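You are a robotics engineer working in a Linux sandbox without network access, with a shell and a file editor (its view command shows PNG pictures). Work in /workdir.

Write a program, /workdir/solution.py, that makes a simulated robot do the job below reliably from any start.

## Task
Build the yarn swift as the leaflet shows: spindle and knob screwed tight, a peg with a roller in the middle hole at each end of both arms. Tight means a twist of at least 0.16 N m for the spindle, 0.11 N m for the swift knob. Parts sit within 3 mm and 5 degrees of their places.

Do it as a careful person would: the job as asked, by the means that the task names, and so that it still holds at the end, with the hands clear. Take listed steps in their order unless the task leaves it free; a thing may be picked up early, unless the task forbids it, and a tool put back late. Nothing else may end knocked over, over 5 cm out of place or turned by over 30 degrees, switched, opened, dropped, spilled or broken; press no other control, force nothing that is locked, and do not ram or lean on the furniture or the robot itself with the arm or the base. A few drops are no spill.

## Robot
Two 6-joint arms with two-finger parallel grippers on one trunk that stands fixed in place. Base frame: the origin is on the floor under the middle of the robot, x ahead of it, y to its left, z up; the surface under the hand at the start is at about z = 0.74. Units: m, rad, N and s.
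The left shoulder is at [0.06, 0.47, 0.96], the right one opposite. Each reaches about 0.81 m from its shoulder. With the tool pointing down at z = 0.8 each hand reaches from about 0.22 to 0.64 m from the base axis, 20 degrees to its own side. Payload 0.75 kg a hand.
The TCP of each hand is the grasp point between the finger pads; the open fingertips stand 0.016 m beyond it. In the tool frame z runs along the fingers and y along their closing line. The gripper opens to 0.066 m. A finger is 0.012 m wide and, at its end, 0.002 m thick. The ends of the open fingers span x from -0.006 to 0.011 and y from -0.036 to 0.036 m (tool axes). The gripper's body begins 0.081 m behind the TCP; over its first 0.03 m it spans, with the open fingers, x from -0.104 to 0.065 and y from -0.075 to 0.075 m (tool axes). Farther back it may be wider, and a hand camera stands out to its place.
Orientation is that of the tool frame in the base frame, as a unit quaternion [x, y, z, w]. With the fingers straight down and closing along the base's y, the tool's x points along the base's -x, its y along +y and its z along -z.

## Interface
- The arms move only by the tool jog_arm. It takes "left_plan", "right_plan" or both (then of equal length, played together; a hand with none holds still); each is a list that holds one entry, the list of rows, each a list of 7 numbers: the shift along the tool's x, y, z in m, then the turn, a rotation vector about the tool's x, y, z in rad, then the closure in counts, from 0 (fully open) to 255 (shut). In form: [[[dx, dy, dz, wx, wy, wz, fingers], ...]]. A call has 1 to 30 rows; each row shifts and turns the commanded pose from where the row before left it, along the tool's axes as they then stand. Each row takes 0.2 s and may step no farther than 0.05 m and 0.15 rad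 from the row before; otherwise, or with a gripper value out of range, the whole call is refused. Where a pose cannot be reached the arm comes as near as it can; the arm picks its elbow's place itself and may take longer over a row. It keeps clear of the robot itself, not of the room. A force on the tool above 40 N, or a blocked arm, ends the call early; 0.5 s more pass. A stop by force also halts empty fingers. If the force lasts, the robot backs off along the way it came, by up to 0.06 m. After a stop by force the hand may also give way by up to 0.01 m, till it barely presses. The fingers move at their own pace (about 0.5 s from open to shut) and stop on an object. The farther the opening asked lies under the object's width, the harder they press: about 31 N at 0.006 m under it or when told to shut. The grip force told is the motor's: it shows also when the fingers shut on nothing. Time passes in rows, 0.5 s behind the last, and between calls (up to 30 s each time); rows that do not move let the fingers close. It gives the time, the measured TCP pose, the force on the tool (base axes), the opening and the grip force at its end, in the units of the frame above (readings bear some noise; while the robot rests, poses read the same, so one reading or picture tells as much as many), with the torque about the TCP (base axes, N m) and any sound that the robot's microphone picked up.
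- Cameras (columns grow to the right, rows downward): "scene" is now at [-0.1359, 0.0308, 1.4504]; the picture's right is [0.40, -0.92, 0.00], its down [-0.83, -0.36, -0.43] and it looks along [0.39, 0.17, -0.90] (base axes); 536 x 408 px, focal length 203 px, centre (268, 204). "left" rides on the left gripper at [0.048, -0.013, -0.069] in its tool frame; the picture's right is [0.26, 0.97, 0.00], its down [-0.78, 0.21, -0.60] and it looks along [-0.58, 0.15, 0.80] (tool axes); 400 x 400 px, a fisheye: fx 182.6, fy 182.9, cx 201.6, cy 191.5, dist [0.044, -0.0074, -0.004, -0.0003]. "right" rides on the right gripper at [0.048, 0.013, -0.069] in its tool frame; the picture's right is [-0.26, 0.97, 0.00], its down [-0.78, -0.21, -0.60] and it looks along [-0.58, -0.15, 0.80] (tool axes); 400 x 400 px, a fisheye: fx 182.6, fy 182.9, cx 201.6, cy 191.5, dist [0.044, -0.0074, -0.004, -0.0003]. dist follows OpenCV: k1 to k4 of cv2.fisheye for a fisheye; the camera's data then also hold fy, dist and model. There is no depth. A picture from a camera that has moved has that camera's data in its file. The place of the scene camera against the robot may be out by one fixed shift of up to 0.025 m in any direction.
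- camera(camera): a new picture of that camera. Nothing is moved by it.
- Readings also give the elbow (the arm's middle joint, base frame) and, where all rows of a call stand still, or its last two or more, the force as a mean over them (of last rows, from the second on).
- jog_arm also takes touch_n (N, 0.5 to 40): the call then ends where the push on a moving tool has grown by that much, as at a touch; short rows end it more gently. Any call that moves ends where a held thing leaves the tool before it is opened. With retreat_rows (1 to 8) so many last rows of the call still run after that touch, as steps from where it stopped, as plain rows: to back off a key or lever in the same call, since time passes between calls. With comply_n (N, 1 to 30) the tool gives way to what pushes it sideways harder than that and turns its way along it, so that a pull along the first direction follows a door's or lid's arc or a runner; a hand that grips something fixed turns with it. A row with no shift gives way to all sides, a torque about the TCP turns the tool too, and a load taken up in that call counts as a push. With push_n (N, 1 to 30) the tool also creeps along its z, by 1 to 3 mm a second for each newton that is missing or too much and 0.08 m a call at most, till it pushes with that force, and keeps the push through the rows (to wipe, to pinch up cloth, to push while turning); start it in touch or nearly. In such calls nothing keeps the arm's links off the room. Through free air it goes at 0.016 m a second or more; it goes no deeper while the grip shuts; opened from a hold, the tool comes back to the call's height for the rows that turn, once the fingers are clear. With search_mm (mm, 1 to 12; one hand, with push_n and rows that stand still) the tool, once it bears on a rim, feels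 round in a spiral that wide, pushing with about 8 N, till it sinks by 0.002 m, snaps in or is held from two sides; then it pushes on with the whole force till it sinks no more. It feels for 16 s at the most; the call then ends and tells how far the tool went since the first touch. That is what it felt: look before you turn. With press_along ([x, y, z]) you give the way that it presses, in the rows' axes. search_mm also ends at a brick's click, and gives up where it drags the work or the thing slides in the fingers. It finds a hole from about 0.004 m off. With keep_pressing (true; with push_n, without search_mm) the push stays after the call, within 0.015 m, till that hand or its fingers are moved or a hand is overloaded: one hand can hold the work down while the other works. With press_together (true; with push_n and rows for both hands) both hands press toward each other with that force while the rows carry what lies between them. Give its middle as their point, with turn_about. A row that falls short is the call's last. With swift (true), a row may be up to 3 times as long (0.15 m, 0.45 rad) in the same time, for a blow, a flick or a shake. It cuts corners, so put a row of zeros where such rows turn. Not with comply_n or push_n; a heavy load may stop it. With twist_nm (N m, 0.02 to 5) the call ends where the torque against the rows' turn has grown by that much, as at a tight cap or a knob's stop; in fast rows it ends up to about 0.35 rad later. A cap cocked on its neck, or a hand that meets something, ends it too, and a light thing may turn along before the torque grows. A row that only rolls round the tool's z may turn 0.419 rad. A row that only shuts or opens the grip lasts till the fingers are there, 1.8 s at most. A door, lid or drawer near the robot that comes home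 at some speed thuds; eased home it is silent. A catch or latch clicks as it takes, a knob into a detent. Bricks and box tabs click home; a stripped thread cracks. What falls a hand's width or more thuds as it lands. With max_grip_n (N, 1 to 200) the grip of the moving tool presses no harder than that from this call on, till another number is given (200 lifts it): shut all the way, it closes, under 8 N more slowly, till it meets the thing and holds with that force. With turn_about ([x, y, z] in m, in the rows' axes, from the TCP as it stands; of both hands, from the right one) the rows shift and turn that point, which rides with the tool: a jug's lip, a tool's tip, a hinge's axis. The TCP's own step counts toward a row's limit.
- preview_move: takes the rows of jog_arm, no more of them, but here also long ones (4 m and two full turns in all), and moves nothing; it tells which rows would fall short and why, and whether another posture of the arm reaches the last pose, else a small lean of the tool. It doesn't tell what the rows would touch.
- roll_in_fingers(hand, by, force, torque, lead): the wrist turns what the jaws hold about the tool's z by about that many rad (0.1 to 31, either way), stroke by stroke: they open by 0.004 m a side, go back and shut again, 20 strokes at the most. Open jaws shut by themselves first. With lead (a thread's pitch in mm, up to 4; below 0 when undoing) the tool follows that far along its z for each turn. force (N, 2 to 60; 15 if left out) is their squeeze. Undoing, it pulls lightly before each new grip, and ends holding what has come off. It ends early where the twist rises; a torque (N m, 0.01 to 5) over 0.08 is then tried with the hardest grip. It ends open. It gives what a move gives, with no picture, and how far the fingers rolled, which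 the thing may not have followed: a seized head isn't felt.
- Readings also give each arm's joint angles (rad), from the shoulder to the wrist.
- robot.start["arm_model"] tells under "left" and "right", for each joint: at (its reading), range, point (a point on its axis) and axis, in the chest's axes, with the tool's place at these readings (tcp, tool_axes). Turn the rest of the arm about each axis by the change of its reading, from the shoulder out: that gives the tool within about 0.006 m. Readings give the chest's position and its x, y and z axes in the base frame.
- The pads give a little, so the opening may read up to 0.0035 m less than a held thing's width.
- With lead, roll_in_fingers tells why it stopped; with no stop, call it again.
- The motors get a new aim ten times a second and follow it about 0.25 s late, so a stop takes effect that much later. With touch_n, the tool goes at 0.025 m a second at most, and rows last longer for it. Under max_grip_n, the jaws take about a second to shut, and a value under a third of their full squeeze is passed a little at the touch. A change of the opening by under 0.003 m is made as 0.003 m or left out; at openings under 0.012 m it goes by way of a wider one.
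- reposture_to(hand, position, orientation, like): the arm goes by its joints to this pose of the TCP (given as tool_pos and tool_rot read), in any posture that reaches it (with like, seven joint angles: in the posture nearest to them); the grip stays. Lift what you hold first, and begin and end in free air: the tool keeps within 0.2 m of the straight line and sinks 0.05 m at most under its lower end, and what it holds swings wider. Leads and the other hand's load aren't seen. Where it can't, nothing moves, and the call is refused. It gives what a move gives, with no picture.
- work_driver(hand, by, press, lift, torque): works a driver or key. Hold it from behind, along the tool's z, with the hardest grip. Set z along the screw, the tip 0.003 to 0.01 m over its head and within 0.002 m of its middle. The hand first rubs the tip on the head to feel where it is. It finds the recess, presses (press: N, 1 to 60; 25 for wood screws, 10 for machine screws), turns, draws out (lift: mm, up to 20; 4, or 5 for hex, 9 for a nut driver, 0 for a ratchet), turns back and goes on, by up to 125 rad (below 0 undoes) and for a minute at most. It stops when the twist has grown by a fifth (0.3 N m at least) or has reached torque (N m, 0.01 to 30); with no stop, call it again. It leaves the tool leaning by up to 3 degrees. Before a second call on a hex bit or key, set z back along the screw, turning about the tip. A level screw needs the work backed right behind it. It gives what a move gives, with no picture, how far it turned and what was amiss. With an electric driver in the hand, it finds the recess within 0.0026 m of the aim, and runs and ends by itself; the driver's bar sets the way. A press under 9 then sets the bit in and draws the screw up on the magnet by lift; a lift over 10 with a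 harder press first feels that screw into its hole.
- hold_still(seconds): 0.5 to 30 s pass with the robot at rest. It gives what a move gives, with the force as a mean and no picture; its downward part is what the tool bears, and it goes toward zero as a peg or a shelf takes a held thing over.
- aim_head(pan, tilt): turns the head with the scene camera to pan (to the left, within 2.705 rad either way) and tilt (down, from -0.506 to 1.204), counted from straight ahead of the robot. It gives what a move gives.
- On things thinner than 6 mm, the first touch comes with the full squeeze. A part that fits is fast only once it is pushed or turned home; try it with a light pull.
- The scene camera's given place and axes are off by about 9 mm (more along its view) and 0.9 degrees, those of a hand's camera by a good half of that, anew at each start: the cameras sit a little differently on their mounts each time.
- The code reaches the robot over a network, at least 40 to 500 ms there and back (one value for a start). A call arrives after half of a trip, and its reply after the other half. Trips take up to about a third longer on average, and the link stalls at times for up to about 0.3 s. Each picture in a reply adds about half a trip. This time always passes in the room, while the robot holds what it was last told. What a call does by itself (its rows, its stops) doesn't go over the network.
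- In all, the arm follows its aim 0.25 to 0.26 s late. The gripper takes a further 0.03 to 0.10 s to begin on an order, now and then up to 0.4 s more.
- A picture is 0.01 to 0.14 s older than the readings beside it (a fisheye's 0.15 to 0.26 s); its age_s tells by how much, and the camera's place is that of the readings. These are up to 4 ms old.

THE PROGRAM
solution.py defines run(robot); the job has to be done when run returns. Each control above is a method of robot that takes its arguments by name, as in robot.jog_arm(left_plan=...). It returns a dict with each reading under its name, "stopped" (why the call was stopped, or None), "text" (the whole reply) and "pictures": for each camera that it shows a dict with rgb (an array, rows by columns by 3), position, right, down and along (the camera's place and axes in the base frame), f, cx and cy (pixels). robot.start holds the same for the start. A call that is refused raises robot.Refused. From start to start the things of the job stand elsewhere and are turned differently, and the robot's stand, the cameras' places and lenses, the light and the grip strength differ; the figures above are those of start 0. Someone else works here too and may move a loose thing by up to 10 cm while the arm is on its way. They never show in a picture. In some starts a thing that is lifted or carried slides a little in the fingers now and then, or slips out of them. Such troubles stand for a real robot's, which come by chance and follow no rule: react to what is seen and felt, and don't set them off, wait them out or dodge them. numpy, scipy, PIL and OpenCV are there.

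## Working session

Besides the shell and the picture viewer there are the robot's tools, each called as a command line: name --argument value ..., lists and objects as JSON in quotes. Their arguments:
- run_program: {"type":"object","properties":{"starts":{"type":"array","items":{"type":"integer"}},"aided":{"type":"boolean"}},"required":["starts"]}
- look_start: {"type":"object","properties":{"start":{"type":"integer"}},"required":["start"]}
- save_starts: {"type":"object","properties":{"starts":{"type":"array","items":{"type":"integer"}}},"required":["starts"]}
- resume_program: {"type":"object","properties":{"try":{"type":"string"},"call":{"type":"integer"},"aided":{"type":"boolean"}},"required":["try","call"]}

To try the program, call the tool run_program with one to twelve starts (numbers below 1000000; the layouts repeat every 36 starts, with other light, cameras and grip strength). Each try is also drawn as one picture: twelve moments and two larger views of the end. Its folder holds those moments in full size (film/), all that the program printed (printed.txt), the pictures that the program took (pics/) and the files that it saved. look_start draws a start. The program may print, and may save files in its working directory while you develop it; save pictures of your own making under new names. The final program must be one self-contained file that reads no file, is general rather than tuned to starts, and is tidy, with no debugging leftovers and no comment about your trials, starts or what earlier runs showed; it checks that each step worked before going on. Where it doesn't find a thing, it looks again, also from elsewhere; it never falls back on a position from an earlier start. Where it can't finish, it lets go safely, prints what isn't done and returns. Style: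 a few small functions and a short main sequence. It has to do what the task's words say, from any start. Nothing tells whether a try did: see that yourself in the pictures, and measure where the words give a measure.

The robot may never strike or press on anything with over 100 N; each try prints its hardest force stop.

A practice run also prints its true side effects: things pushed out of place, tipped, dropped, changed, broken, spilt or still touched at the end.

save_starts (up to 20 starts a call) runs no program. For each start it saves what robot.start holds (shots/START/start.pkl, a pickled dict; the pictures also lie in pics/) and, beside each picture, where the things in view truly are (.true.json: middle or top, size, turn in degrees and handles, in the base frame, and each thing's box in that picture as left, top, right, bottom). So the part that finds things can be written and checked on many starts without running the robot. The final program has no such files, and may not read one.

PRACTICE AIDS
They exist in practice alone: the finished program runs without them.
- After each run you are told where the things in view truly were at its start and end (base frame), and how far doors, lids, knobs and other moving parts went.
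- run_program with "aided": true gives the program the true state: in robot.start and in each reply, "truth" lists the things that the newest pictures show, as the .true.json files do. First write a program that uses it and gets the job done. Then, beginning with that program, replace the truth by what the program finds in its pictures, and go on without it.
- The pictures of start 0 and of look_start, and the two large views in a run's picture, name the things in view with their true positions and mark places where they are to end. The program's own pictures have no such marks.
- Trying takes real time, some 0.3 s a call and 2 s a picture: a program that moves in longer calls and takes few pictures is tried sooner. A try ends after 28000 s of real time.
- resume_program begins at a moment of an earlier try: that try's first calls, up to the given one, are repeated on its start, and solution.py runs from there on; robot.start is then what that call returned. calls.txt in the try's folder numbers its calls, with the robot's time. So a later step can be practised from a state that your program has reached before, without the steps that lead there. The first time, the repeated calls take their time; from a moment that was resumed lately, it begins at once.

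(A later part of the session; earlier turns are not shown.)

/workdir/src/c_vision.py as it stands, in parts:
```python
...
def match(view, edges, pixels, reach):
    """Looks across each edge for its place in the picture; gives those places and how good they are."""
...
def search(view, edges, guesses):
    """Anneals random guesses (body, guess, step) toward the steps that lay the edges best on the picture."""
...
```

View /workdir/view/cur.png

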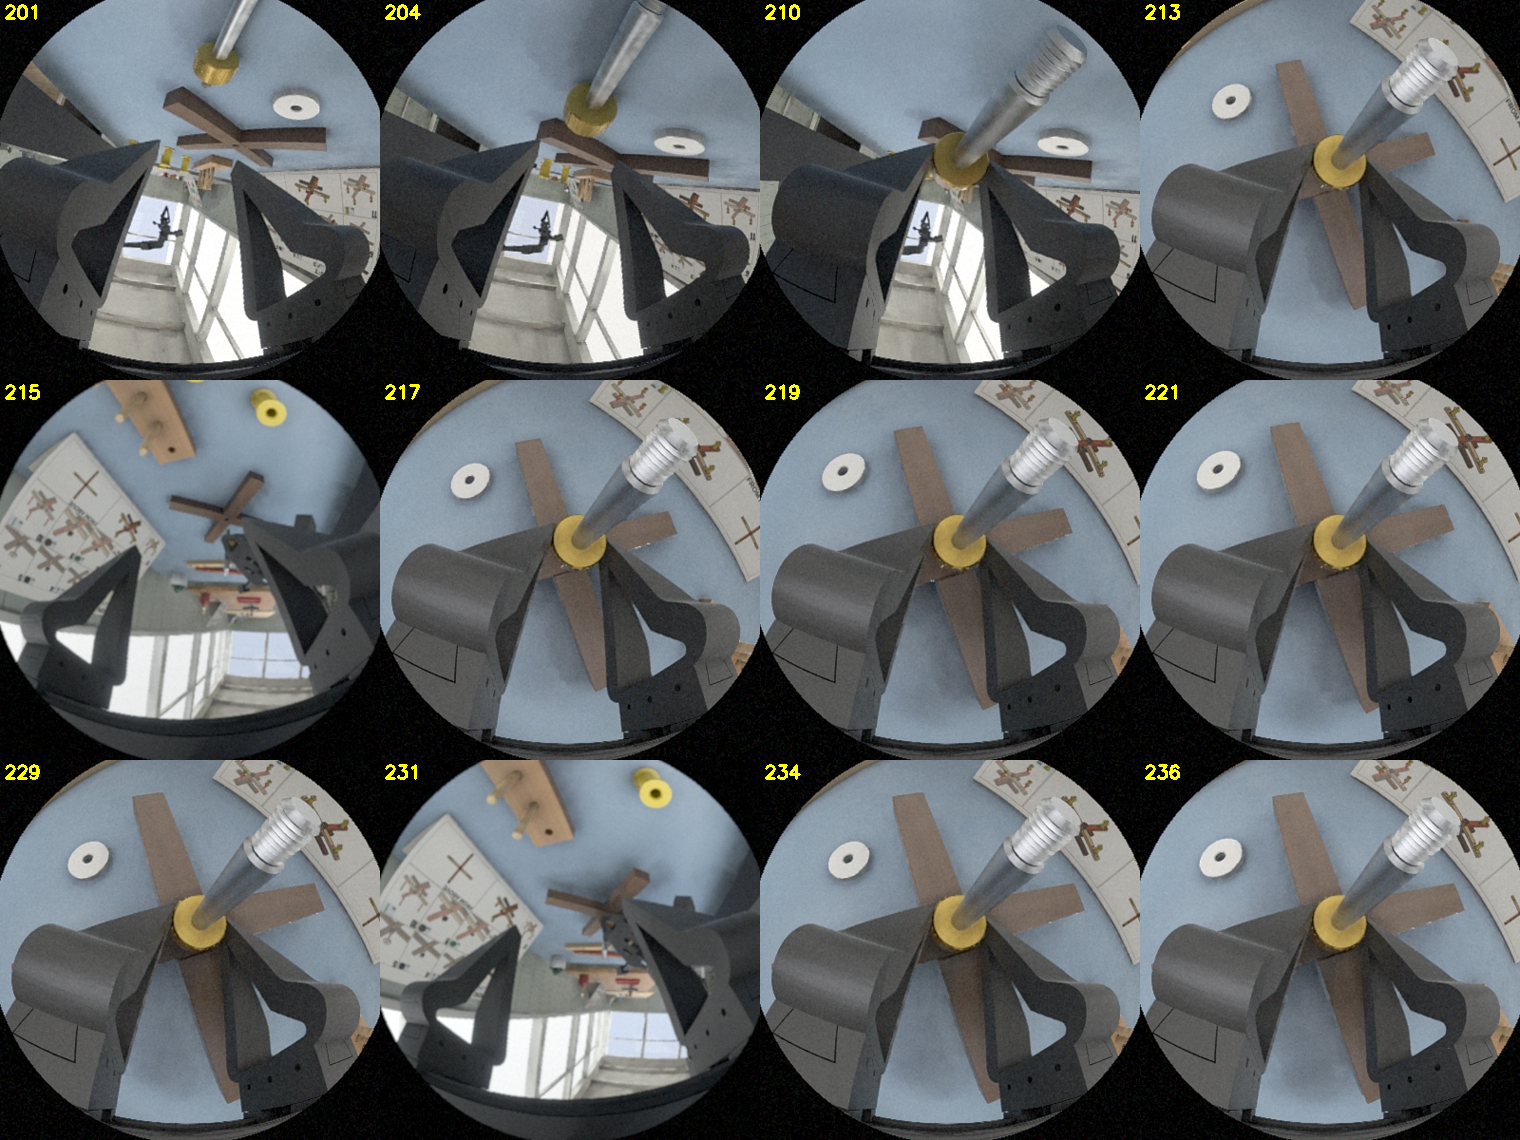

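```bash
cd /workdir && cat src/j_main.py; grep -n '#dev$' src/h_skills.py | cut -c1-170 | head -30; grep -n "SPINDLE\b" src/b_parts.py | cut -c1-220; grep -n "KNOB:" src/b_parts.py | cut -c1-220
```

```text
# ---------------------------------------------------------------- the job

def survey(world):
    """find the parts"""
    posts = list(POSTS)

    def attempt():
        while posts:
            map_table(look_from(world, *posts.pop(0)), world)
        return find_missing(world)

    for arm in world.arms:
        calibrate(arm)
    persist(world, attempt)
    world.table = world.backdrop < TABLE + MM
    block = world.all(RACK)[0]
    if sum(peg.local[0, 3] for peg in world.all(PEG)) < 0:
        block.turn_round()


def lay_cross(world):
    """lay the cross foot on the base"""
    base, foot = world.all(BASE) + world.all(FOOT)
    site = choose_site(base, foot)
    clear_site(world, site)
    bring(base, Seat(None, site))
    if base.pose[:3, 0] @ site[:3, 0] < 0:
        base.turn_round()
    stack(foot, Notch(base, at(0, 90), 20))


def fit_spindle(world):
    """screw in the spindle"""
    base, spindle = world.all(BASE) + world.all(SPINDLE)
    bring(spindle, Seat(base, at(7), 10))
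    screw_tight(world.arms[0], spindle, home=2, level=25, push=6, needed=.16)


def stack_arms(world):
    """put on the sleeve, the washers and the arms"""
    base, sleeve, thrust, pale, red, washer = (world.all(kind)[0] for kind in (BASE, SLEEVE, THRUST, PALE, RED, WASHER))
    stack(sleeve, Seat(base, at(36), 70))
    stack(thrust, Seat(base, at(56), 50))
    for part in [washer, *world.all(KNOB), *world.all(ROLLER)]:
        persist(world, lambda: find_missing(world))
        lay_ready(part, *built_before(part, base.pose))
    stack(pale, Seat(base, at(64), 42))
    if pale.local[0, 0] < 0:
        pale.turn_round()
    stack(red, Seat(pale, at(0, 90), 32))
    stack(washer, Seat(base, at(84), 22))


def fit_knob(world):
    """screw on the knob"""
    base, knob = world.all(BASE) + world.all(KNOB)
    bring(knob, Seat(base, at(101), 5))
    screw_tight(world.arms[0], knob, home=94, level=99, push=3, needed=.11)


def fit_pegs(world):
    """press in the pegs"""
    pale, red = world.all(PALE) + world.all(RED)
    for quarter, peg in enumerate(sorted(world.all(PEG), key=lambda peg: norm(peg.centre - pale.centre))):
        turn_arms(world.arms[0], pale, -quarter * np.pi / 2)
        holes = [Hole(bar, x) for bar in (pale, red) for x in (-150, 150)]
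        hole = max(holes, key=lambda hole: (inv(pale.parent.pose) @ hole.pose)[0, 3])
        persist(world, lambda: bring(peg, hole) or press(peg, hole), 4)


def fit_rollers(world):
    """put the rollers on the pegs"""
    pale, rollers = world.all(PALE)[0], world.all(ROLLER)
    for quarter in (3, 2, 1, 0):
        turn_arms(world.arms[0], pale, -quarter * np.pi / 2)
        peg = max(world.all(PEG), key=lambda peg: (inv(pale.parent.pose) @ peg.pose)[0, 3])
        seat = Seat(peg, at(20 - peg.local[2, 3] / MM), 69)
        roller = min(rollers, key=lambda roller: holds(roller, roller.pose, Relief(world, but=[roller])).min())
        bring(roller, seat)
        rollers.remove(roller)
    turn_arms(world.arms[0], pale, 0)


def stand_clear(world):
    """set down whatever is still held and take the hands away"""
    def attempt():
        for arm in world.arms:
            if arm.load:
                set_aside(arm)
            park(arm)
        return True

    persist(world, attempt, 3)


STEPS = [survey, lay_cross, fit_spindle, stack_arms, fit_knob, fit_pegs, fit_rollers]


def run(robot):
    world, undone = World(), list(STEPS)
    for name in ("left", "right"):
        Arm(world, robot, name)
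    try:
        try:
            while undone:
                undone[0](world)
                del undone[0]
        finally:
            stand_clear(world)
    except (Trouble, DeadEnd, robot.Refused) as reason:
        print(f"Stopped: {reason}. Not done:", "; ".join(step.__doc__ for step in undone or [stand_clear]))
63:            say('MISSING', missing)  #dev
114:            say('sink', 0, height / MM, mm(gap(self.over(tool, height), arm.pose)), arm.force)  #dev
121:                say('sink', stirs, height / MM, mm(gap(self.over(tool, height), arm.pose)), arm.force)  #dev
177:    if merit != fits[0][0] or merit < .35: say('NOT SEEN' if merit < .35 else 'SHIFTED', part.kind, part.shown, [round(float(f[0]), 2) for f in fits])  #dev
194:    if part.found < .6: say('WEAK', part.kind, part.shown, part.found, __import__('sys')._getframe(1).f_code.co_name, getattr(part.parent, 'kind', part.parent and 'he
223:            say('WATCHED', cost[best], [int(x) for x in np.unravel_index(best, (4, 5, 3))], part.shown, part.found, mm(gap(before[1][world.nodes.index(part)]['local']
246:            say('POSTURE', pose[2, 2], heading(pose[:3, 2]) / DEG, part.found, merit)  #dev
250:    if part.kind in BARS: say('NOTCH', part.kind, part.pose[2, 2], notch_votes(view, part, rival))  #dev
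272:        say('at grasp', (apply(arm.pose, TIP) - apply(part.pose @ grasp, TIP)) / MM)  #dev
301:    say('GRIP', part.kind, arm.opening / MM)  #dev
325:        say('LINE UP', miss / MM, gap(seat.pose, part.pose @ inv(twin))[3:] / DEG)  #dev
372:            say('PLACED', part.kind, mm(seat.miss(part)))  #dev
374:        say('RETRY', part.kind)  #dev
426:            say('TROUBLE', trouble)  #dev
441:    say('DRAG', part.kind, part.centre / MM, way, free.max(), cost.min())  #dev
454:    say('DRAGGED', arm.force, (apply(arm.pose, TIP) - apply(tool, TIP)) / MM)  #dev
477:            say('MAKE WAY', other.kind)  #dev
511:    checkpoint(world, 'done ' + part.kind)  #dev
92:BASE, FOOT, SPINDLE, SLEEVE, THRUST = "swift base", "cross foot", "spindle", "riser sleeve", "thrust washer"
103:    SPINDLE: [rod(28, 18, 34, "brass"), lathe([(6, 3), (7.6, 4), (7.6, 18)], "steel"), rod(10, 34, 89.3, "steel"),
108:    KNOB: [lathe([(34, 0), (34, 12.5), (32.5, 15), (25, 20)], "walnut", shade=1.1), rod(10, -.1, 12, "walnut", shade=.35)],
```

```bash
cd /workdir && cat src/e_arm.py | grep -v '#dev$'; cat src/d_filter.py | grep -v '#dev$'; ls dev
```

```text
# ---------------------------------------------------------------- the arms

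LOWEST = np.array([-3.0, -1.78, .36, -1.9, .12, -2.95])
HIGHEST = np.array([3.0, 1.20, 2.75, 1.9, 2.15, 2.95])
LAG = np.array([4.5, 0, 7, 3, 3, 5]) * 1e-3  # rad by which friction keeps each joint short of its aim
LIFT_LAG = np.array([0, .024, 0, 0, 0, 0])  # and so much more for each metre of reach
RUN_UP = np.array([24, 40, 30, 24, 26, 32]) * 1e-3  # rad that bring each joint to a steady slide
STIFFNESS = np.array([170, 200, 220, 30, 80, 30])  # N m / rad
WOBBLE = spread(1.2, 1.2, .8, .25, .25, .6)  # the part of the tool's error that changes from pose to pose
WIDE, EMPTY = .066, .004


def shoulder(side):
    return np.array([.06, .47 * side, .96])


def forward(side, joints):
    """The tool's pose, and its step for a turn of each joint."""
    links = ((0, 0, 0), (.0595, 0, .3), (0, 0, .3), (0, 0, 0), (0, 0, 0), (0, 0, .1998))
    T, axes, pivots = frame(shoulder(side)), [], []
    for angle, axis, link in zip(np.moveaxis(joints, -1, 0), (-side * Z, Y, Y, -side * Z, Y, -side * Z), links):
        T = T @ turned(axis, angle)
        axes.append(T[..., :3, :3] @ axis)
        pivots.append(T[..., :3, 3])
        T = T @ frame(link)
    return T, np.moveaxis(np.concatenate([np.cross(axes, T[..., :3, 3] - np.array(pivots)), axes], -1), 0, -1)


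def backward(side, T, elbow=0.):
    """The joint angles for a pose of the tool, drawn in as far as it takes to keep the elbow bent by so much."""
    x, y, z = np.moveaxis(T[..., :3, 3] - .1998 * T[..., :3, 2] - shoulder(side), -1, 0)
    upper, crook = np.hypot(.0595, .3), np.arctan2(.0595, .3)
    bend = np.arccos(np.clip((x * x + y * y + z * z - upper ** 2 - .09) / (.6 * upper), -1, 1)).clip(elbow - crook)
    swing = np.arctan2(y, x)
    lean = np.arctan2(np.hypot(x, y), z) - np.arctan2(.3 * np.sin(bend), upper + .3 * np.cos(bend))
    M = np.moveaxis(turned(Y, -lean - bend) @ turned(Z, -swing) @ T, (-2, -1), (0, 1))
    return np.stack([-side * swing, lean - crook, bend + crook, -side * np.arctan2(M[1, 2], M[0, 2]),
                     np.arccos(np.clip(M[2, 2], -1, 1)), -side * np.arctan2(M[2, 1], -M[2, 0])], -1)


def leeway(joints):
    """How far the nearest joint is from its limit."""
    return np.minimum(joints - LOWEST, HIGHEST - joints).min(-1)


class Arm(Node):
    """One arm with its camera. Its pose is the true one: the reading plus the estimated errors.

    These are the wobble (6), the joints' offsets (6) and sag (3), and the shoulder's shift (3).
    """

    def __init__(self, world, robot, name):
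        super().__init__(world, None, np.zeros(18), np.r_[WOBBLE, .02, .015, .015, .05, .03, .03, [.02] * 3, [.005] * 3])
        self.robot, self.name, self.side = robot, name, 1 if name == "left" else -1
        self.take_in(robot.start)
        self.aim, self.closure, self.push, self.looked_at = self.reading, 0, 0, self.joints
        self.aim_known, self.sag, self.lead = False, np.array([0, -.007, -.011, 0, 0, 0]), np.zeros(6)
        picture = robot.start["pictures"][name]
        axes = Rotation.from_matrix(np.array([picture[key] for key in ("right", "down", "along")]).T).as_matrix()
        mount = inv(self.reading) @ frame(picture["position"], axes)
        self.camera = Node(world, self, mount, spread(4, 4, 5, .3, .3, .3))
        self.table_colour = np.array([130., 148, 162])
        world.arms.append(self)

    def errors(self, joints):
        steps = forward(self.side, joints)[1]
        same = np.broadcast_to(np.eye(6), steps.shape)
        return np.concatenate([same, steps, (steps * steps[..., 2:3, :])[..., [1, 2, 4]], same[..., :3]], -1)

    @property
    def load(self):
        return next((part for part in self.world.parts if part.parent is self), None)

    @property
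    def other(self):
        return next(arm for arm in self.world.arms if arm is not self)

    @property
    def pose(self):
        return nudge(self.reading, self.effect @ self.local)

    def corrected(self, local, step):
        return local + step

    def lever(self):
        lever = np.zeros((6, len(self.world.cov)))
        lever[:, self.block] = about(self.pose[:3, 3]) @ self.effect
        return lever

    def pose_at(self, joints):
        return nudge(forward(self.side, joints)[0], self.errors(joints) @ self.local)

    def joints_for(self, pose, elbow=0.):
        """The joint readings at which the tool truly has this pose, whether or not the joints go so far."""
        joints = backward(self.side, pose, elbow)
        for _ in range(2):
            joints = backward(self.side, nudge(pose, -self.errors(joints) @ self.local), elbow)
        return joints

    def take_in(self, reply):
        turn = Rotation.from_quat(reply[self.name + "_tool_rot"]).as_matrix()
        self.reading = frame(reply[self.name + "_tool_pos"], turn)
        self.joints = backward(self.side, self.reading)
        self.effect = self.errors(self.joints)
        self.opening = reply[self.name + "_grip_width"]
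        self.force, self.twist = np.array(reply[self.name + "_contact_force"]), reply[self.name + "_ft_torque"][2]
        return reply

    def send(self, aims):
        """Commands these poses, a row each, and keeps track of where the robot is aiming."""
        for first in range(0, len(aims), 30):
            poses = [self.aim, *aims[first:first + 30]]
            rows = [[*gap(np.eye(4), inv(a) @ b).tolist(), self.closure] for a, b in zip(poses, poses[1:])]
            reply = self.take_in(self.robot.jog_arm(**{self.name + "_plan": [rows]}))
            short = max(map(float, re.findall(r"short by ([\d.]+) m", reply["text"])), default="out of reach" in reply["text"])
            self.aim, self.aim_known = poses[-1], self.aim_known and "out of reach" not in reply["text"]
            if reply["stopped"] or short > 6 * MM or norm(gap(self.aim, self.reading)[:3]) > .07:
                self.aim, self.aim_known = self.reading, False
                raise Trouble(reply["stopped"] or "the hand fell short of its aim")
            if self.load and self.opening < EMPTY:
                raise Trouble(f"the {self.load.kind} has slipped out")

    def regain_aim(self):
        """Tells the robot, in free air, to aim just where it is thought to."""
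        if not self.aim_known:
            joints = self.joints.clip(LOWEST + .15, HIGHEST - .1)
            pose = forward(self.side, joints)[0]
            try:
                self.take_in(self.robot.reposture_to(
                    hand=self.name, position=pose[:3, 3].tolist(), like=np.insert(joints, 2, 0).tolist(),
                    orientation=Rotation.from_matrix(pose[:3, :3]).as_quat().tolist()))
            except self.robot.Refused as refusal:
                raise Trouble(refusal) from None
            self.aim, self.aim_known = pose, True

    def run(self, way, push=0., trust=0.):
        """Goes through these joint angles, aiming off by what sag, friction and a downward push will take.

        Trust is the share of the remaining miss that is put down to sag.
        """
        aims, levers = [self.aim], -forward(self.side, way)[1][:, 2]
        for row, (last, joints, lever) in enumerate(zip([self.joints, *way], way, levers), 1):
            bent = lever * np.interp(row, (0, 3 if push else 1), (self.push, push)) / STIFFNESS
            self.lead = np.clip(self.lead + 2 * (joints - last), -LAG - 2 * LIFT_LAG * lever, LAG)
            self.lead[1] *= push <= 0
            aim = np.clip(joints + self.sag + self.lead + bent, LOWEST, HIGHEST)
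            aims += list(between(aims[-1], forward(self.side, aim)[0], .048))
        self.push = push
        self.send(aims[1:])
        self.sag += trust * np.clip(way[-1] - self.joints, -.02, .02)

    def line(self, pose, pace=.02, trust=0.):
        """Moves straight to a pose, by at most pace a row."""
        self.run(self.joints_for(between(self.pose, pose, pace)), trust=trust)

    def approach(self, pose, trust):
        """Comes down on a pose in free air, always in the same way, and learns from what is amiss."""
        joints, above = self.joints_for(raised(pose, [0, .005]))
        run_up = RUN_UP * np.where([0, 0, 1, 0, 1, 0], np.sign(above - joints), [1, -1, 0, -1, 0, 1])
        self.run(joints + np.outer([1, 1, .8, .6, .45, .3, .15, 0], run_up), trust=trust)

    def grip(self, opening):
        before, self.closure = self.closure, int(np.clip(round(255 * (1 - opening / WIDE)), 0, 255))
        if self.closure != before:
            self.send([self.aim])

    def steady_twist(self):
        return np.mean([self.twist] + [self.robot.hold_still(seconds=.5)[self.name + "_ft_torque"][2] for _ in range(3)])

    def picture(self):
        """Takes a picture and scales its colours to those of the table."""
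        kept = np.exp(-.02 - norm(self.joints - self.looked_at) / .8)
        wobble, cov = slice(self.block.start, self.block.start + 6), self.world.cov
        self.local, self.looked_at = self.local * np.r_[[kept] * 6, [1] * 12], self.joints
        cov[wobble] *= kept
        cov[:, wobble] *= kept
        cov[wobble, wobble] += np.diag((1 - kept ** 2) * WOBBLE ** 2 + spread(0, 0, 0, .1, .1, .4) ** 2)
        hands = [Fixture(arm, fingers(arm.opening) + knuckles(arm.opening) + [PALM] * (arm is not self)) for arm in self.world.arms]
        view = View(self.robot.camera(camera=self.name)["pictures"][self.name], self.camera, hands)
        pixels = np.mgrid[10:400:12, 10:300:12].reshape(2, -1).T
        x, y, _ = view.on_plane(pixels, TABLE).T
        bare = view.inside(pixels) & (.2 < x) & (x < .65) & (-.35 < y) & (y < .85)
        colours = view.sample(pixels[None])[0]
        bare &= cast(view, pixels, [PLATE, *hands, *self.world.known()])[1] < 0
        bare &= resemblance(colours, self.table_colour, .08, 1.5) > .5
        if bare.sum() > 20:
            self.table_colour = np.median(colours[bare], 0)
        view.image, view.white = view.image / self.table_colour.astype(np.float32), view.white / self.table_colour
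        return view

    def find_camera(self):
        """Finds how the camera sits on the hand from the outlines of the fingers; tells if they fit."""
        looks = []
        for opening in (.02, .04, WIDE):
            self.grip(opening)
            view = self.picture()
            view.hands = [Fixture(self, knuckles(self.opening) + [box((-60, 20), (-99, 99), (-70, -42), "finger", step=999)])]
            looks.append((view, Fixture(self, fingers(self.opening))))
        before = self.world.memory()
        for view, tips in looks:
            self.world.fit(view, [tips], needed=.25)
        fits = np.median([tips.found for _, tips in looks]) > .55
        if not fits:
            self.world.recall(before)
        return fits


# ---------------------------------------------------------------- the filter

ON_TABLE = spread(1, 1, .02, .01, .01, 1)


class Node:
    """A pose, relative to a parent, that the filter estimates."""

    def __init__(self, world, parent, local, doubt):
        self.world, self.parent, self.local = world, parent, local
        self.block = slice(len(world.cov), len(world.cov) + len(doubt))
        world.cov = np.pad(world.cov, (0, len(doubt)))
        world.cov[self.block, self.block] = np.diag(doubt ** 2)
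        world.nodes.append(self)

    @property
    def pose(self):
        return self.parent.pose @ self.local if self.parent else self.local

    def corrected(self, local, step):
        return nudge(local, step)

    def lever(self):
        """The step of this pose, about the origin, for a change of each of the filter's numbers."""
        lever = self.parent.lever() if self.parent else np.zeros((6, len(self.world.cov)))
        lever[:, self.block] = about(self.pose[:3, 3], self.parent.pose[:3, :3] if self.parent else np.eye(3))
        return lever


class Part(Node, Body):
    """A thing on the table (no parent), in a hand or in the swift."""

    def __init__(self, world, kind):
        Node.__init__(self, world, None, np.eye(4), ON_TABLE)
        Body.__init__(self, SHAPES[kind])
        self.kind, self.known, self.missing, self.loose, self.handled = kind, False, True, False, False
        self.seat, self.stops, self.shown, self.found, self.votes, self.mishaps = None, [], 0., 0., 0., 0

    @property
    def centre(self):
        return apply(self.pose, (self.low + self.high) / 2)

    def put(self, parent, pose, doubt, pivot=None):
        """Forgets the old estimate and starts from this pose in the base frame."""
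        self.parent, self.local, self.known = parent, inv(parent.pose) @ pose if parent else pose, True
        self.world.cov[self.block] = self.world.cov[:, self.block] = 0
        self.loosen(doubt, pivot)

    def build_in(self, height):
        """Takes the part to be centred and level on its parent from now on."""
        local = frame(height * Z) @ turned(Z, heading(self.local[:3, 0]))
        self.put(self.parent, self.parent.pose @ local, spread(.2, .2, .1, .1, .1, 1.5))
        self.built_in = True

    def loosen(self, doubt, pivot=None):
        """Allows for a shift of this size, and a turn about the pivot, in the parent's axes."""
        lever = np.eye(6) if pivot is None else about(pivot - self.local[:3, 3])
        self.world.cov[self.block, self.block] += lever * doubt ** 2 @ lever.T
        self.loose = True

    def tie_to(self, camera):
        """Makes a place that was read off a picture share the errors of that camera."""
        lever, sight = inv(about(self.pose[:3, 3])) @ camera.lever(), self.centre - camera.pose[:3, 3]
        lever[:3] -= np.outer(sight / sight[2], lever[2])
        lever[3:5] = 0
        mixing = np.eye(len(self.world.cov))
        mixing[self.block] += lever
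        self.world.cov = mixing @ self.world.cov @ mixing.T

    def turn_round(self):
        """Counts a symmetric part's ends the other way round."""
        self.local = self.local @ turned(Z, np.pi)
        for child in self.world.parts:
            if child.parent is self:
                child.local = turned(Z, np.pi) @ child.local

    def lineage(self):
        """This part and those that carry it, down to the one on the table or in a hand."""
        return [self] + (self.parent.lineage() if isinstance(self.parent, Part) else [])

    def family(self):
        return [self] + [part for child in self.world.parts if child.parent is self for part in child.family()]


class Fixture(Body):
    """Solids that ride on a hand."""

    def __init__(self, arm, solids):
        super().__init__(solids)
        self.parent, self.lever = arm, arm.lever

    @property
    def pose(self):
        return self.parent.pose


class World:
    """All estimated poses and their covariance."""

    def __init__(self):
        self.nodes, self.cov, self.random = [], np.zeros((0, 0)), np.random.default_rng(0)
        self.parts = [Part(self, kind) for kind in [*SHAPES, *[PEG, ROLLER] * 3]]
        self.arms, self.bare, self.backdrop, self.table = [], 0, TABLE, np.ones(GRID, bool)

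    def known(self, but=()):
        return [part for part in self.parts if part.known and part not in but]

    def all(self, kind):
        return [part for part in self.parts if part.kind == kind]

    def is_table(self, points):
        column, row = np.moveaxis(cells(points), -1, 0)
        return self.table[row, column]

    def memory(self):
        return self.cov.copy(), [vars(node).copy() for node in self.nodes]

    def recall(self, memory):
        self.cov = memory[0].copy()
        for node, state in zip(self.nodes, memory[1]):
            vars(node).update(state)

    def fit(self, view, bodies, needed=.35):
        """Corrects the estimate by the outlines of these bodies; gives those that the picture confirms."""
        before, others = [node.local for node in self.nodes], self.known(but=bodies)
        levers = np.array([body.lever() for body in bodies]) - view.camera.lever()
        change, trusted = np.zeros(len(self.cov)), np.ones(len(bodies), bool)

        def residuals():
            poses = np.array([body.pose for body in bodies])[edges["owner"]]
            edges["point"] = np.einsum("nij,nj->ni", poses[:, :3, :3], edges["local"]) + poses[:, :3, 3]
            pixels, slope = slopes(view, edges)
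            return ((places - pixels) * edges["normal"]).sum(1), slope

        def solve(slack):
            miss, slope = residuals()
            weight = good * edges["weight"] * edges["sure"] / (1 + (miss / slack) ** 2) / .8 ** 2
            information, pull = np.zeros_like(self.cov), np.zeros_like(change)
            for number in np.flatnonzero(trusted):
                own = edges["owner"] == number
                weighed = levers[number].T @ (slope[own].T * weight[own])
                information += weighed @ slope[own] @ levers[number]
                pull += weighed @ miss[own]
            cov = np.linalg.solve(np.eye(len(change)) + self.cov @ information, self.cov)
            change[:] = cov @ (pull + information @ change)
            for node, local in zip(self.nodes, before):
                node.local = node.corrected(local, change[node.block])
            return (cov + cov.T) / 2

        edges = outline(view, bodies, others)
        for body in bodies:
            body.shown = body.found = 0.0
        if len(edges) < 8:
            return []
        values, vectors = np.linalg.eigh(self.cov)
        draws = vectors * np.sqrt(values.clip(0)) @ self.random.standard_normal((len(values), 500))
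        start = search(view, edges, 1.3 * (levers @ draws).swapaxes(1, 2))
        for reach in (4, 3, 2):
            if reach < 4 and len(again := outline(view, bodies, others)) >= 8:
                edges, start = again, again["pixel"]
            places, good = match(view, edges, start, reach)
            solve(99 if reach == 4 else reach / 3)
            solve(reach / 4)
        found = (abs(residuals()[0]) < 1) * (good / .6).clip(0, 1)
        for number, body in enumerate(bodies):
            own = edges["owner"] == number
            body.shown = edges["weight"][own] @ edges["sure"][own]
            body.found = share_found(body, edges[own], found[own])
            trusted[number] = body.shown > 8 and body.found > needed
        self.cov = solve(.5)
        return list(itertools.compress(bodies, trusted))

    def follow(self, view):
        """Fits the parts that should lie still, then one by one those that may have moved."""
        groups = {None: []}
        for part in sorted(self.known(), key=lambda part: len(part.lineage())):
            groups.setdefault(next((other for other in part.lineage() if other.loose), None), []).append(part)
        seen = [part for group in groups.values() if group for part in self.fit(view, group)]
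        for part in seen:
            part.loosen(.08 * ON_TABLE)
            doubtful = part.shown < 15 or part.found < .85 and not part.parent and part.family() == [part]
            part.loose, part.missing = False, part.missing and part.handled and doubtful
        for part in self.known(but=seen):
            plain = part.shown > 25 and norm(gap(view.camera.pose, part.pose)[:2]) < .25
            vouched = part.kind != RACK and any(member.found > .5 for member in part.family())
            part.missing |= plain and part.found < .25 and part.parent is None and not vouched
        return seen


allt.pkl
armfit.py
armrows.pkl
base0.py
base1.py
bias.py
bias2.py
both.sh
bundle.pkl
bundle.py
cam.py
colfit.py
core0.py
drop.py
dry.py
ed.py
final.sh
finder.py
finger.py
fitted.pkl
fitted.txt
foot.py
footerr.py
harness.py
held.py
jfit.py
joints.py
k0.py
l
lean.py
lg
lib.py
m.py
maps.py
mk.sh
mont.py
mounts.pkl
ov.py
p.py
parts0.py
raw.py
refind.py
relook.py
replay.py
sinks.py
sinks2.py
sm.py
stats.py
tr.py
why.py
worlds.py
x0.py
x61.py
xbar.py
xdrag.py
xdrop.py
xflip.py
```

```bash
cd /workdir && cat dev/sinks2.py | head -30; grep -B12 "PLACED spindle" runs/060_start3601/printed.txt | cut -c1-170 | tail -16; cat dev/harness.py | cut -c1-200; cat dev/mk.sh; cat dev/x61.py | head -20
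```

```text
import re,glob,collections,numpy as np,sys
out=collections.defaultdict(list)
for f in sorted(sum([glob.glob('/workdir/runs/%s_*/log.txt'%r) for r in sys.argv[1:]],[])):
    cur=[]
    for l in open(f):
        if 'LINE UP' in l: cur=[]; lu=[float(x) for x in re.search(r'LINE UP \[([^\]]*)\]',l)[1].split()]
        m=re.match(r'\[(\d+) \d+\] sink (\d) (\S+) \[([^\]]*)\] \[([^\]]*)\]',l)
        if m: cur.append((int(m[1]),int(m[2]),float(m[3]),np.hypot(*map(float,m[4].split()[:2])),float(m[5].split()[2])))
        m=re.search(r'(PLACED|RETRY|NOT SEEN) ([a-z ]+?)( [\[\d]|$)',l.strip())
        if m and cur and lu[2]>14: out[m[2]].append((f[14:-8],m[1],cur,l.strip().split(m[2])[1])); cur=[]
for k,v in out.items():
    print('==',k,len(v),'first-step drift p50/p90/max',np.percentile([c[2][0][3] for c in v],[50,90,100]).round(1),'second',np.percentile([c[2][1][3] for c in v if len(c[2])>1] or [0],[50,90,100]).round(1))
    for f,what,cur,rest in v:
        if cur[-1][2]>4 or cur[-1][1] or what!='PLACED': print('  ',f,cur[0][0],what,' '.join('%s%.0f'%('*'*c[1],c[2]) for c in cur),re.sub(' +',' ',rest)[:40])

# ================================================================ development harness
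import pickle, os, time, sys, traceback
np.set_printoptions(precision=1, suppress=True, linewidth=200)
class DEV: out=None; n=0; t=0; rgb=None; pic=0; notes=[]; truth={}; save=True; view=None
def say(*a):
    if DEV.out is None: DEV.out=open('log.txt','w')
    print('[%d %.0f]'%(DEV.n,DEV.t),*[round(float(x),3) if isinstance(x,(float,np.floating)) else x for x in a],file=DEV.out,flush=True)
def note(view,edges,found):
    if not DEV.save: return
    if DEV.view is not view: DEV.view=view; DEV.notes=[]
    DEV.notes.append((view.project(edges['point']),found)); k=3
    im=cv2.resize(((DEV.rgb/255.)**.8*255).astype(np.uint8)[:330,:,::-1],None,fx=k,fy=k,interpolation=cv2.INTER_CUBIC)
    for P,F in DEV.notes:
        for p,f in zip(np.round((P+.5)*k-.5).astype(int).tolist(),F): cv2.circle(im,p,1,(0,255,0) if f>.4 else (0,0,255),-1)
    os.makedirs('o',exist_ok=True); cv2.imwrite('o/%04d.jpg'%DEV.pic,im,[cv2.IMWRITE_JPEG_QUALITY,85])
class Logged:
    def __init__(s,robot):
        s._r=robot; s.start=robot.start; s.Refused=robot.Refused; s._f=open('log.pkl','wb'); s._keep('start',{},robot.start)
    def _keep(s,name,kw,r):
        DEV.t=r.get('t',DEV.t); r=dict(r)
        if name=='camera':
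            c=kw['camera']; DEV.rgb=r['pictures'][c]['rgb']; DEV.pic=DEV.n
            r['pictures']={c:{**r['pictures'][c],'rgb':cv2.imencode('.png',DEV.rgb)[1]}}
        if r.get('truth'): DEV.truth=r['truth']
        pickle.dump((name,kw,r),s._f); s._f.flush()
    def __getattr__(s,name):
        if name.startswith('_'): raise AttributeError(name)
        def call(**kw):
            r=getattr(s._r,name)(**kw); DEV.n+=1; s._keep(name,kw,r)
            more={k:v for k,v in kw.items() if not k.endswith('_plan')}
            extra=[l for l in r['text'].split('\n') if l and not l.startswith(('left_','right_','chest','head','t:','left joints','right joints','stopped'))]
            if name!='camera' and (more or extra or r['stopped']): say('CALL',name,more,r['stopped'],' | '.join(extra)[:500])
            return r
        return call
    def __reduce__(s): return (str,('robot',))
def mm(step): return np.r_[step[:3]/MM,step[3:]/DEG]
class Pick(pickle.Pickler):
    def persistent_id(s,o):
        if isinstance(o,Logged): return 'robot'
        if isinstance(o,type) and globals().get(o.__name__) is o and o.__module__==__name__: return 'class:'+o.__name__
        if isinstance(o,View): return 'none'
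        if isinstance(o,np.ndarray) and o.shape==GRID and getattr(DEV,'share',0):
            f=os.path.abspath('c/map%08x.npy'%__import__('zlib').crc32(o.tobytes()))
            os.path.exists(f) or np.save(f,o if o.dtype==bool else o.astype(np.float32)); return 'map:'+f
        if isinstance(o,list):
            for k,v in SHAPES.items():
                if v is o: return 'shape:'+k
class Unpick(pickle.Unpickler):
    def persistent_load(s,p):
        return s.robot if p=='robot' else None if p=='none' else np.load(p[4:]) if p[:4]=='map:' else globals()[p[6:]] if p[:5]=='class' else SHAPES[p[6:]]
def checkpoint(state,label=''):
    os.makedirs('c',exist_ok=True); say('CHECKPOINT',label)
    with open('c/%04d.pkl'%DEV.n,'wb') as f: Pick(f,1).dump(state)
def restore(path,robot):
    u=Unpick(open(path,'rb')); u.robot=robot; DEV.n=int(path[-8:-4]); return u.load()
def true_pose(t):
    if t['tilt']>45:
        R=rot(Z*t['yaw']*DEG)@rot(X*t['tilt']*DEG)
    else: R=rot(Z*t['yaw']*DEG)
    return frame(np.array(t['centre'])-R[:,2]*t['size'][2]/2,R)
def start_number(): return int(os.getcwd().split('start')[-1].split('_')[0])
def from_truth(world):
    ts=pickle.load(open('/workdir/dev/allt.pkl','rb'))[start_number()%36]
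    for t in ts:
        p=next((p for p in world.all(t['name']) if not p.known),None)
        if p: p.put(None,true_pose(t),spread(2,2,.5,.5,.5,5) if p.kind==SPINDLE else ON_TABLE*.5); p.loose=p.kind==SPINDLE
    t=sorted([t for t in ts if t['name']==PEG],key=lambda t:t['centre'][1])[2]
    world.all(RACK)[0].put(None,frame([*t['centre'][:2],TABLE],rot(Z*t['yaw']*DEG)),ON_TABLE)
    K={0:(.2,-.085),2:(.238,-.257),3:(.26,-.06),6:(.251,-.217),8:(.214,-.04)}
    if start_number()%36 in K: world.all(KNOB)[0].put(None,frame([*K[start_number()%36],TABLE]),ON_TABLE)
def report(world): say('SEEN',' '.join('%s:%.0f/%.2f'%(p.kind.split()[-1] if p.kind not in(PALE,RED,THRUST) else p.kind.split()[0],p.shown,p.found) for p in world.known() if p.shown>8))
_picture,_follow,_say=Arm.picture,World.follow,say
def _look(arm): arm.view=_picture(arm); return _follow(arm.world,arm.view)
def picture(self):
    os.makedirs('c',exist_ok=True)
    with open('c/%04d.pkl'%DEV.n,'wb') as f: Pick(f,1).dump(self.world)
    return _picture(self)
def follow(self,view):
    DEV.notes=[]; t=time.process_time(); r=_follow(self,view); report(self); say('  wobble',mm(view.camera.parent.local[:6]),'cpu',time.process_time()-t); return r
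Arm.picture,World.follow=picture,follow
class Enough(BaseException): pass
DEV.bad=0; DEV.limit=12
def say(*a):
    _say(*a); DEV.bad+={'TROUBLE':1,'MISSING':.15,'RETRY':.4}.get(a[0] if isinstance(a[0],str) else '',0)
    if DEV.bad>DEV.limit: DEV.bad=0; raise Enough('too much trouble')

def all_truth(): return DEV.truth if isinstance(DEV.truth,list) else sum(DEV.truth.values(),[])
def near_truth(p): return [(t['name'][:3],t['centre'],t['tilt']) if t['name']==PEG else t['tilt'] for t in all_truth() if t['name'] in(BASE,PALE) or t['name']==PEG and norm(t['centre'][:2]-p[:2])<.05]
def resume(robot,path):
    world=restore('/workdir/runs/'+path,robot)
    for A in world.arms: A.take_in(robot.start)
    return world
def run(robot):
    robot=Logged(robot); t0=time.time(); DEV.share=1
    if RESUME: world=resume(robot,RESUME)
    else: world=World(); Arm(world,robot,'left'); Arm(world,robot,'right')
    try:
        for step in STEPS[FIRST:LAST]:
            say('STEP',step.__name__,'real %.0f'%(time.time()-t0)); step(world); robot.camera(camera='scene'); checkpoint(world,'after '+step.__name__)
        stand_clear(world); robot.camera(camera='scene'); say('FINISHED','real %.0f'%(time.time()-t0))
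    except (Exception,Enough) as e:
        say('FAILED',traceback.format_exc()[-900:] if not isinstance(e,(Trouble,DeadEnd,Enough)) else e); print('FAILED',e)
RESUME,FIRST,LAST=None,0,None
#!/bin/bash
# dev build: sources + harness + given experiment
cd /workdir; (echo "import os; os.environ['OPENBLAS_NUM_THREADS']='1'"; cat src/*.py dev/harness.py "$@") > solution.py; python3 -c "import ast;ast.parse(open('solution.py').read())"

CHANCE={BASE:0,FOOT:0,PALE:0,RED:0,PEG:.15,ROLLER:.15,SPINDLE:.3,SLEEVE:.1,THRUST:.1,WASHER:.1,KNOB:.1}
if 'start' in os.getcwd() and start_number()<4000: take=_take; DEV.want=lambda p: False
else: STEPS=[survey, lay_cross, fit_spindle, stack_arms, fit_knob, fit_pegs, fit_rollers]
```

```bash
cd /workdir && cat > /tmp/t11.py <<'E'
import re,glob,numpy as np
rows=[]
for f in sorted(glob.glob('/workdir/runs/0[456]*/log.txt')):
    cur=[];lu=None
    for l in open(f):
        if 'LINE UP' in l: cur=[]; lu=[float(x) for x in re.search(r'LINE UP \[([^\]]*)\]',l)[1].split()]
        m=re.match(r'\[(\d+) \d+\] sink (\d) (\S+)',l)
        if m: cur.append((int(m[2]),float(m[3])))
        if 'WATCHED' in l: w=1
        m=re.search(r'(PLACED|RETRY|NOT SEEN) spindle(.*)',l.strip())
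        if m and cur:
            rows.append((f[14:-8],m[1],lu[2],cur,m[2])); cur=[]
R=[r for r in rows if 11<r[2] and (r[3][0][1]>3.9 or r[2]>13.4)]
print(len(R))
end=np.array([r[3][-1][1] for r in R]); print(np.sort(end).round(1))
for r in R:
    if r[3][-1][0] or r[1]!='PLACED': print(r[0],r[1],r[2],' '.join('%s%.1f'%('*'*a,b) for a,b in r[3]),r[4][:40])
E
python3 /tmp/t11.py | cut -c1-200 | head -40; grep -n "SPINDLE" src/f_plan.py | cut -c1-220
```

```text
36
[-1.  -0.8 -0.5 -0.4 -0.4 -0.4 -0.4 -0.4 -0.2 -0.  -0.   0.   0.   0.2
  0.2  0.2  0.3  0.3  0.3  0.4  0.5  0.5  0.6  0.6  0.6  0.6  0.7  0.7
  0.7  0.7  0.8  0.9  1.   1.   1.3  1.4]
060_start3604 NOT SEEN 22.6 -0.4  50.093 [0.0, 0.0, 0.0]
060_start3607 NOT SEEN 23.9 -0.5  4.281 [0.0, 0.0, 0.0]
060_start3622 NOT SEEN 24.0 -0.8  0.0 [0.0, 0.0, 0.0]
060_start3625 NOT SEEN 24.2 -0.0  0.0 [0.0, 0.0, 0.0]
060_start3628 NOT SEEN 23.0 0.2  0.0 [0.0, 0.0, 0.0]
061_start4053 NOT SEEN 24.0 -0.4  2.404 [0.0, 0.0, 0.0]
062_start4120 PLACED 12.9 10.5 *0.0  [ 0.2 -0.1  0.1 -0.6  0.1 -0.4]
108:    **dict.fromkeys(BARS, [Hold(33, 10, 5, 28), *FROM_THE_SIDES]), SPINDLE: [Hold(0, 26, 6, 28), BY_THE_STUB],
123:    return poses if part.kind in (SPINDLE, KNOB) else np.vstack([poses, overturned(part, poses)])
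162:    pose = turned(Z, yaw) @ turned(Y, (98 if part.kind == SPINDLE else 90) * DEG * lying) @ crosswise
182:    stands = part.kind not in (SPINDLE, PEG)
```

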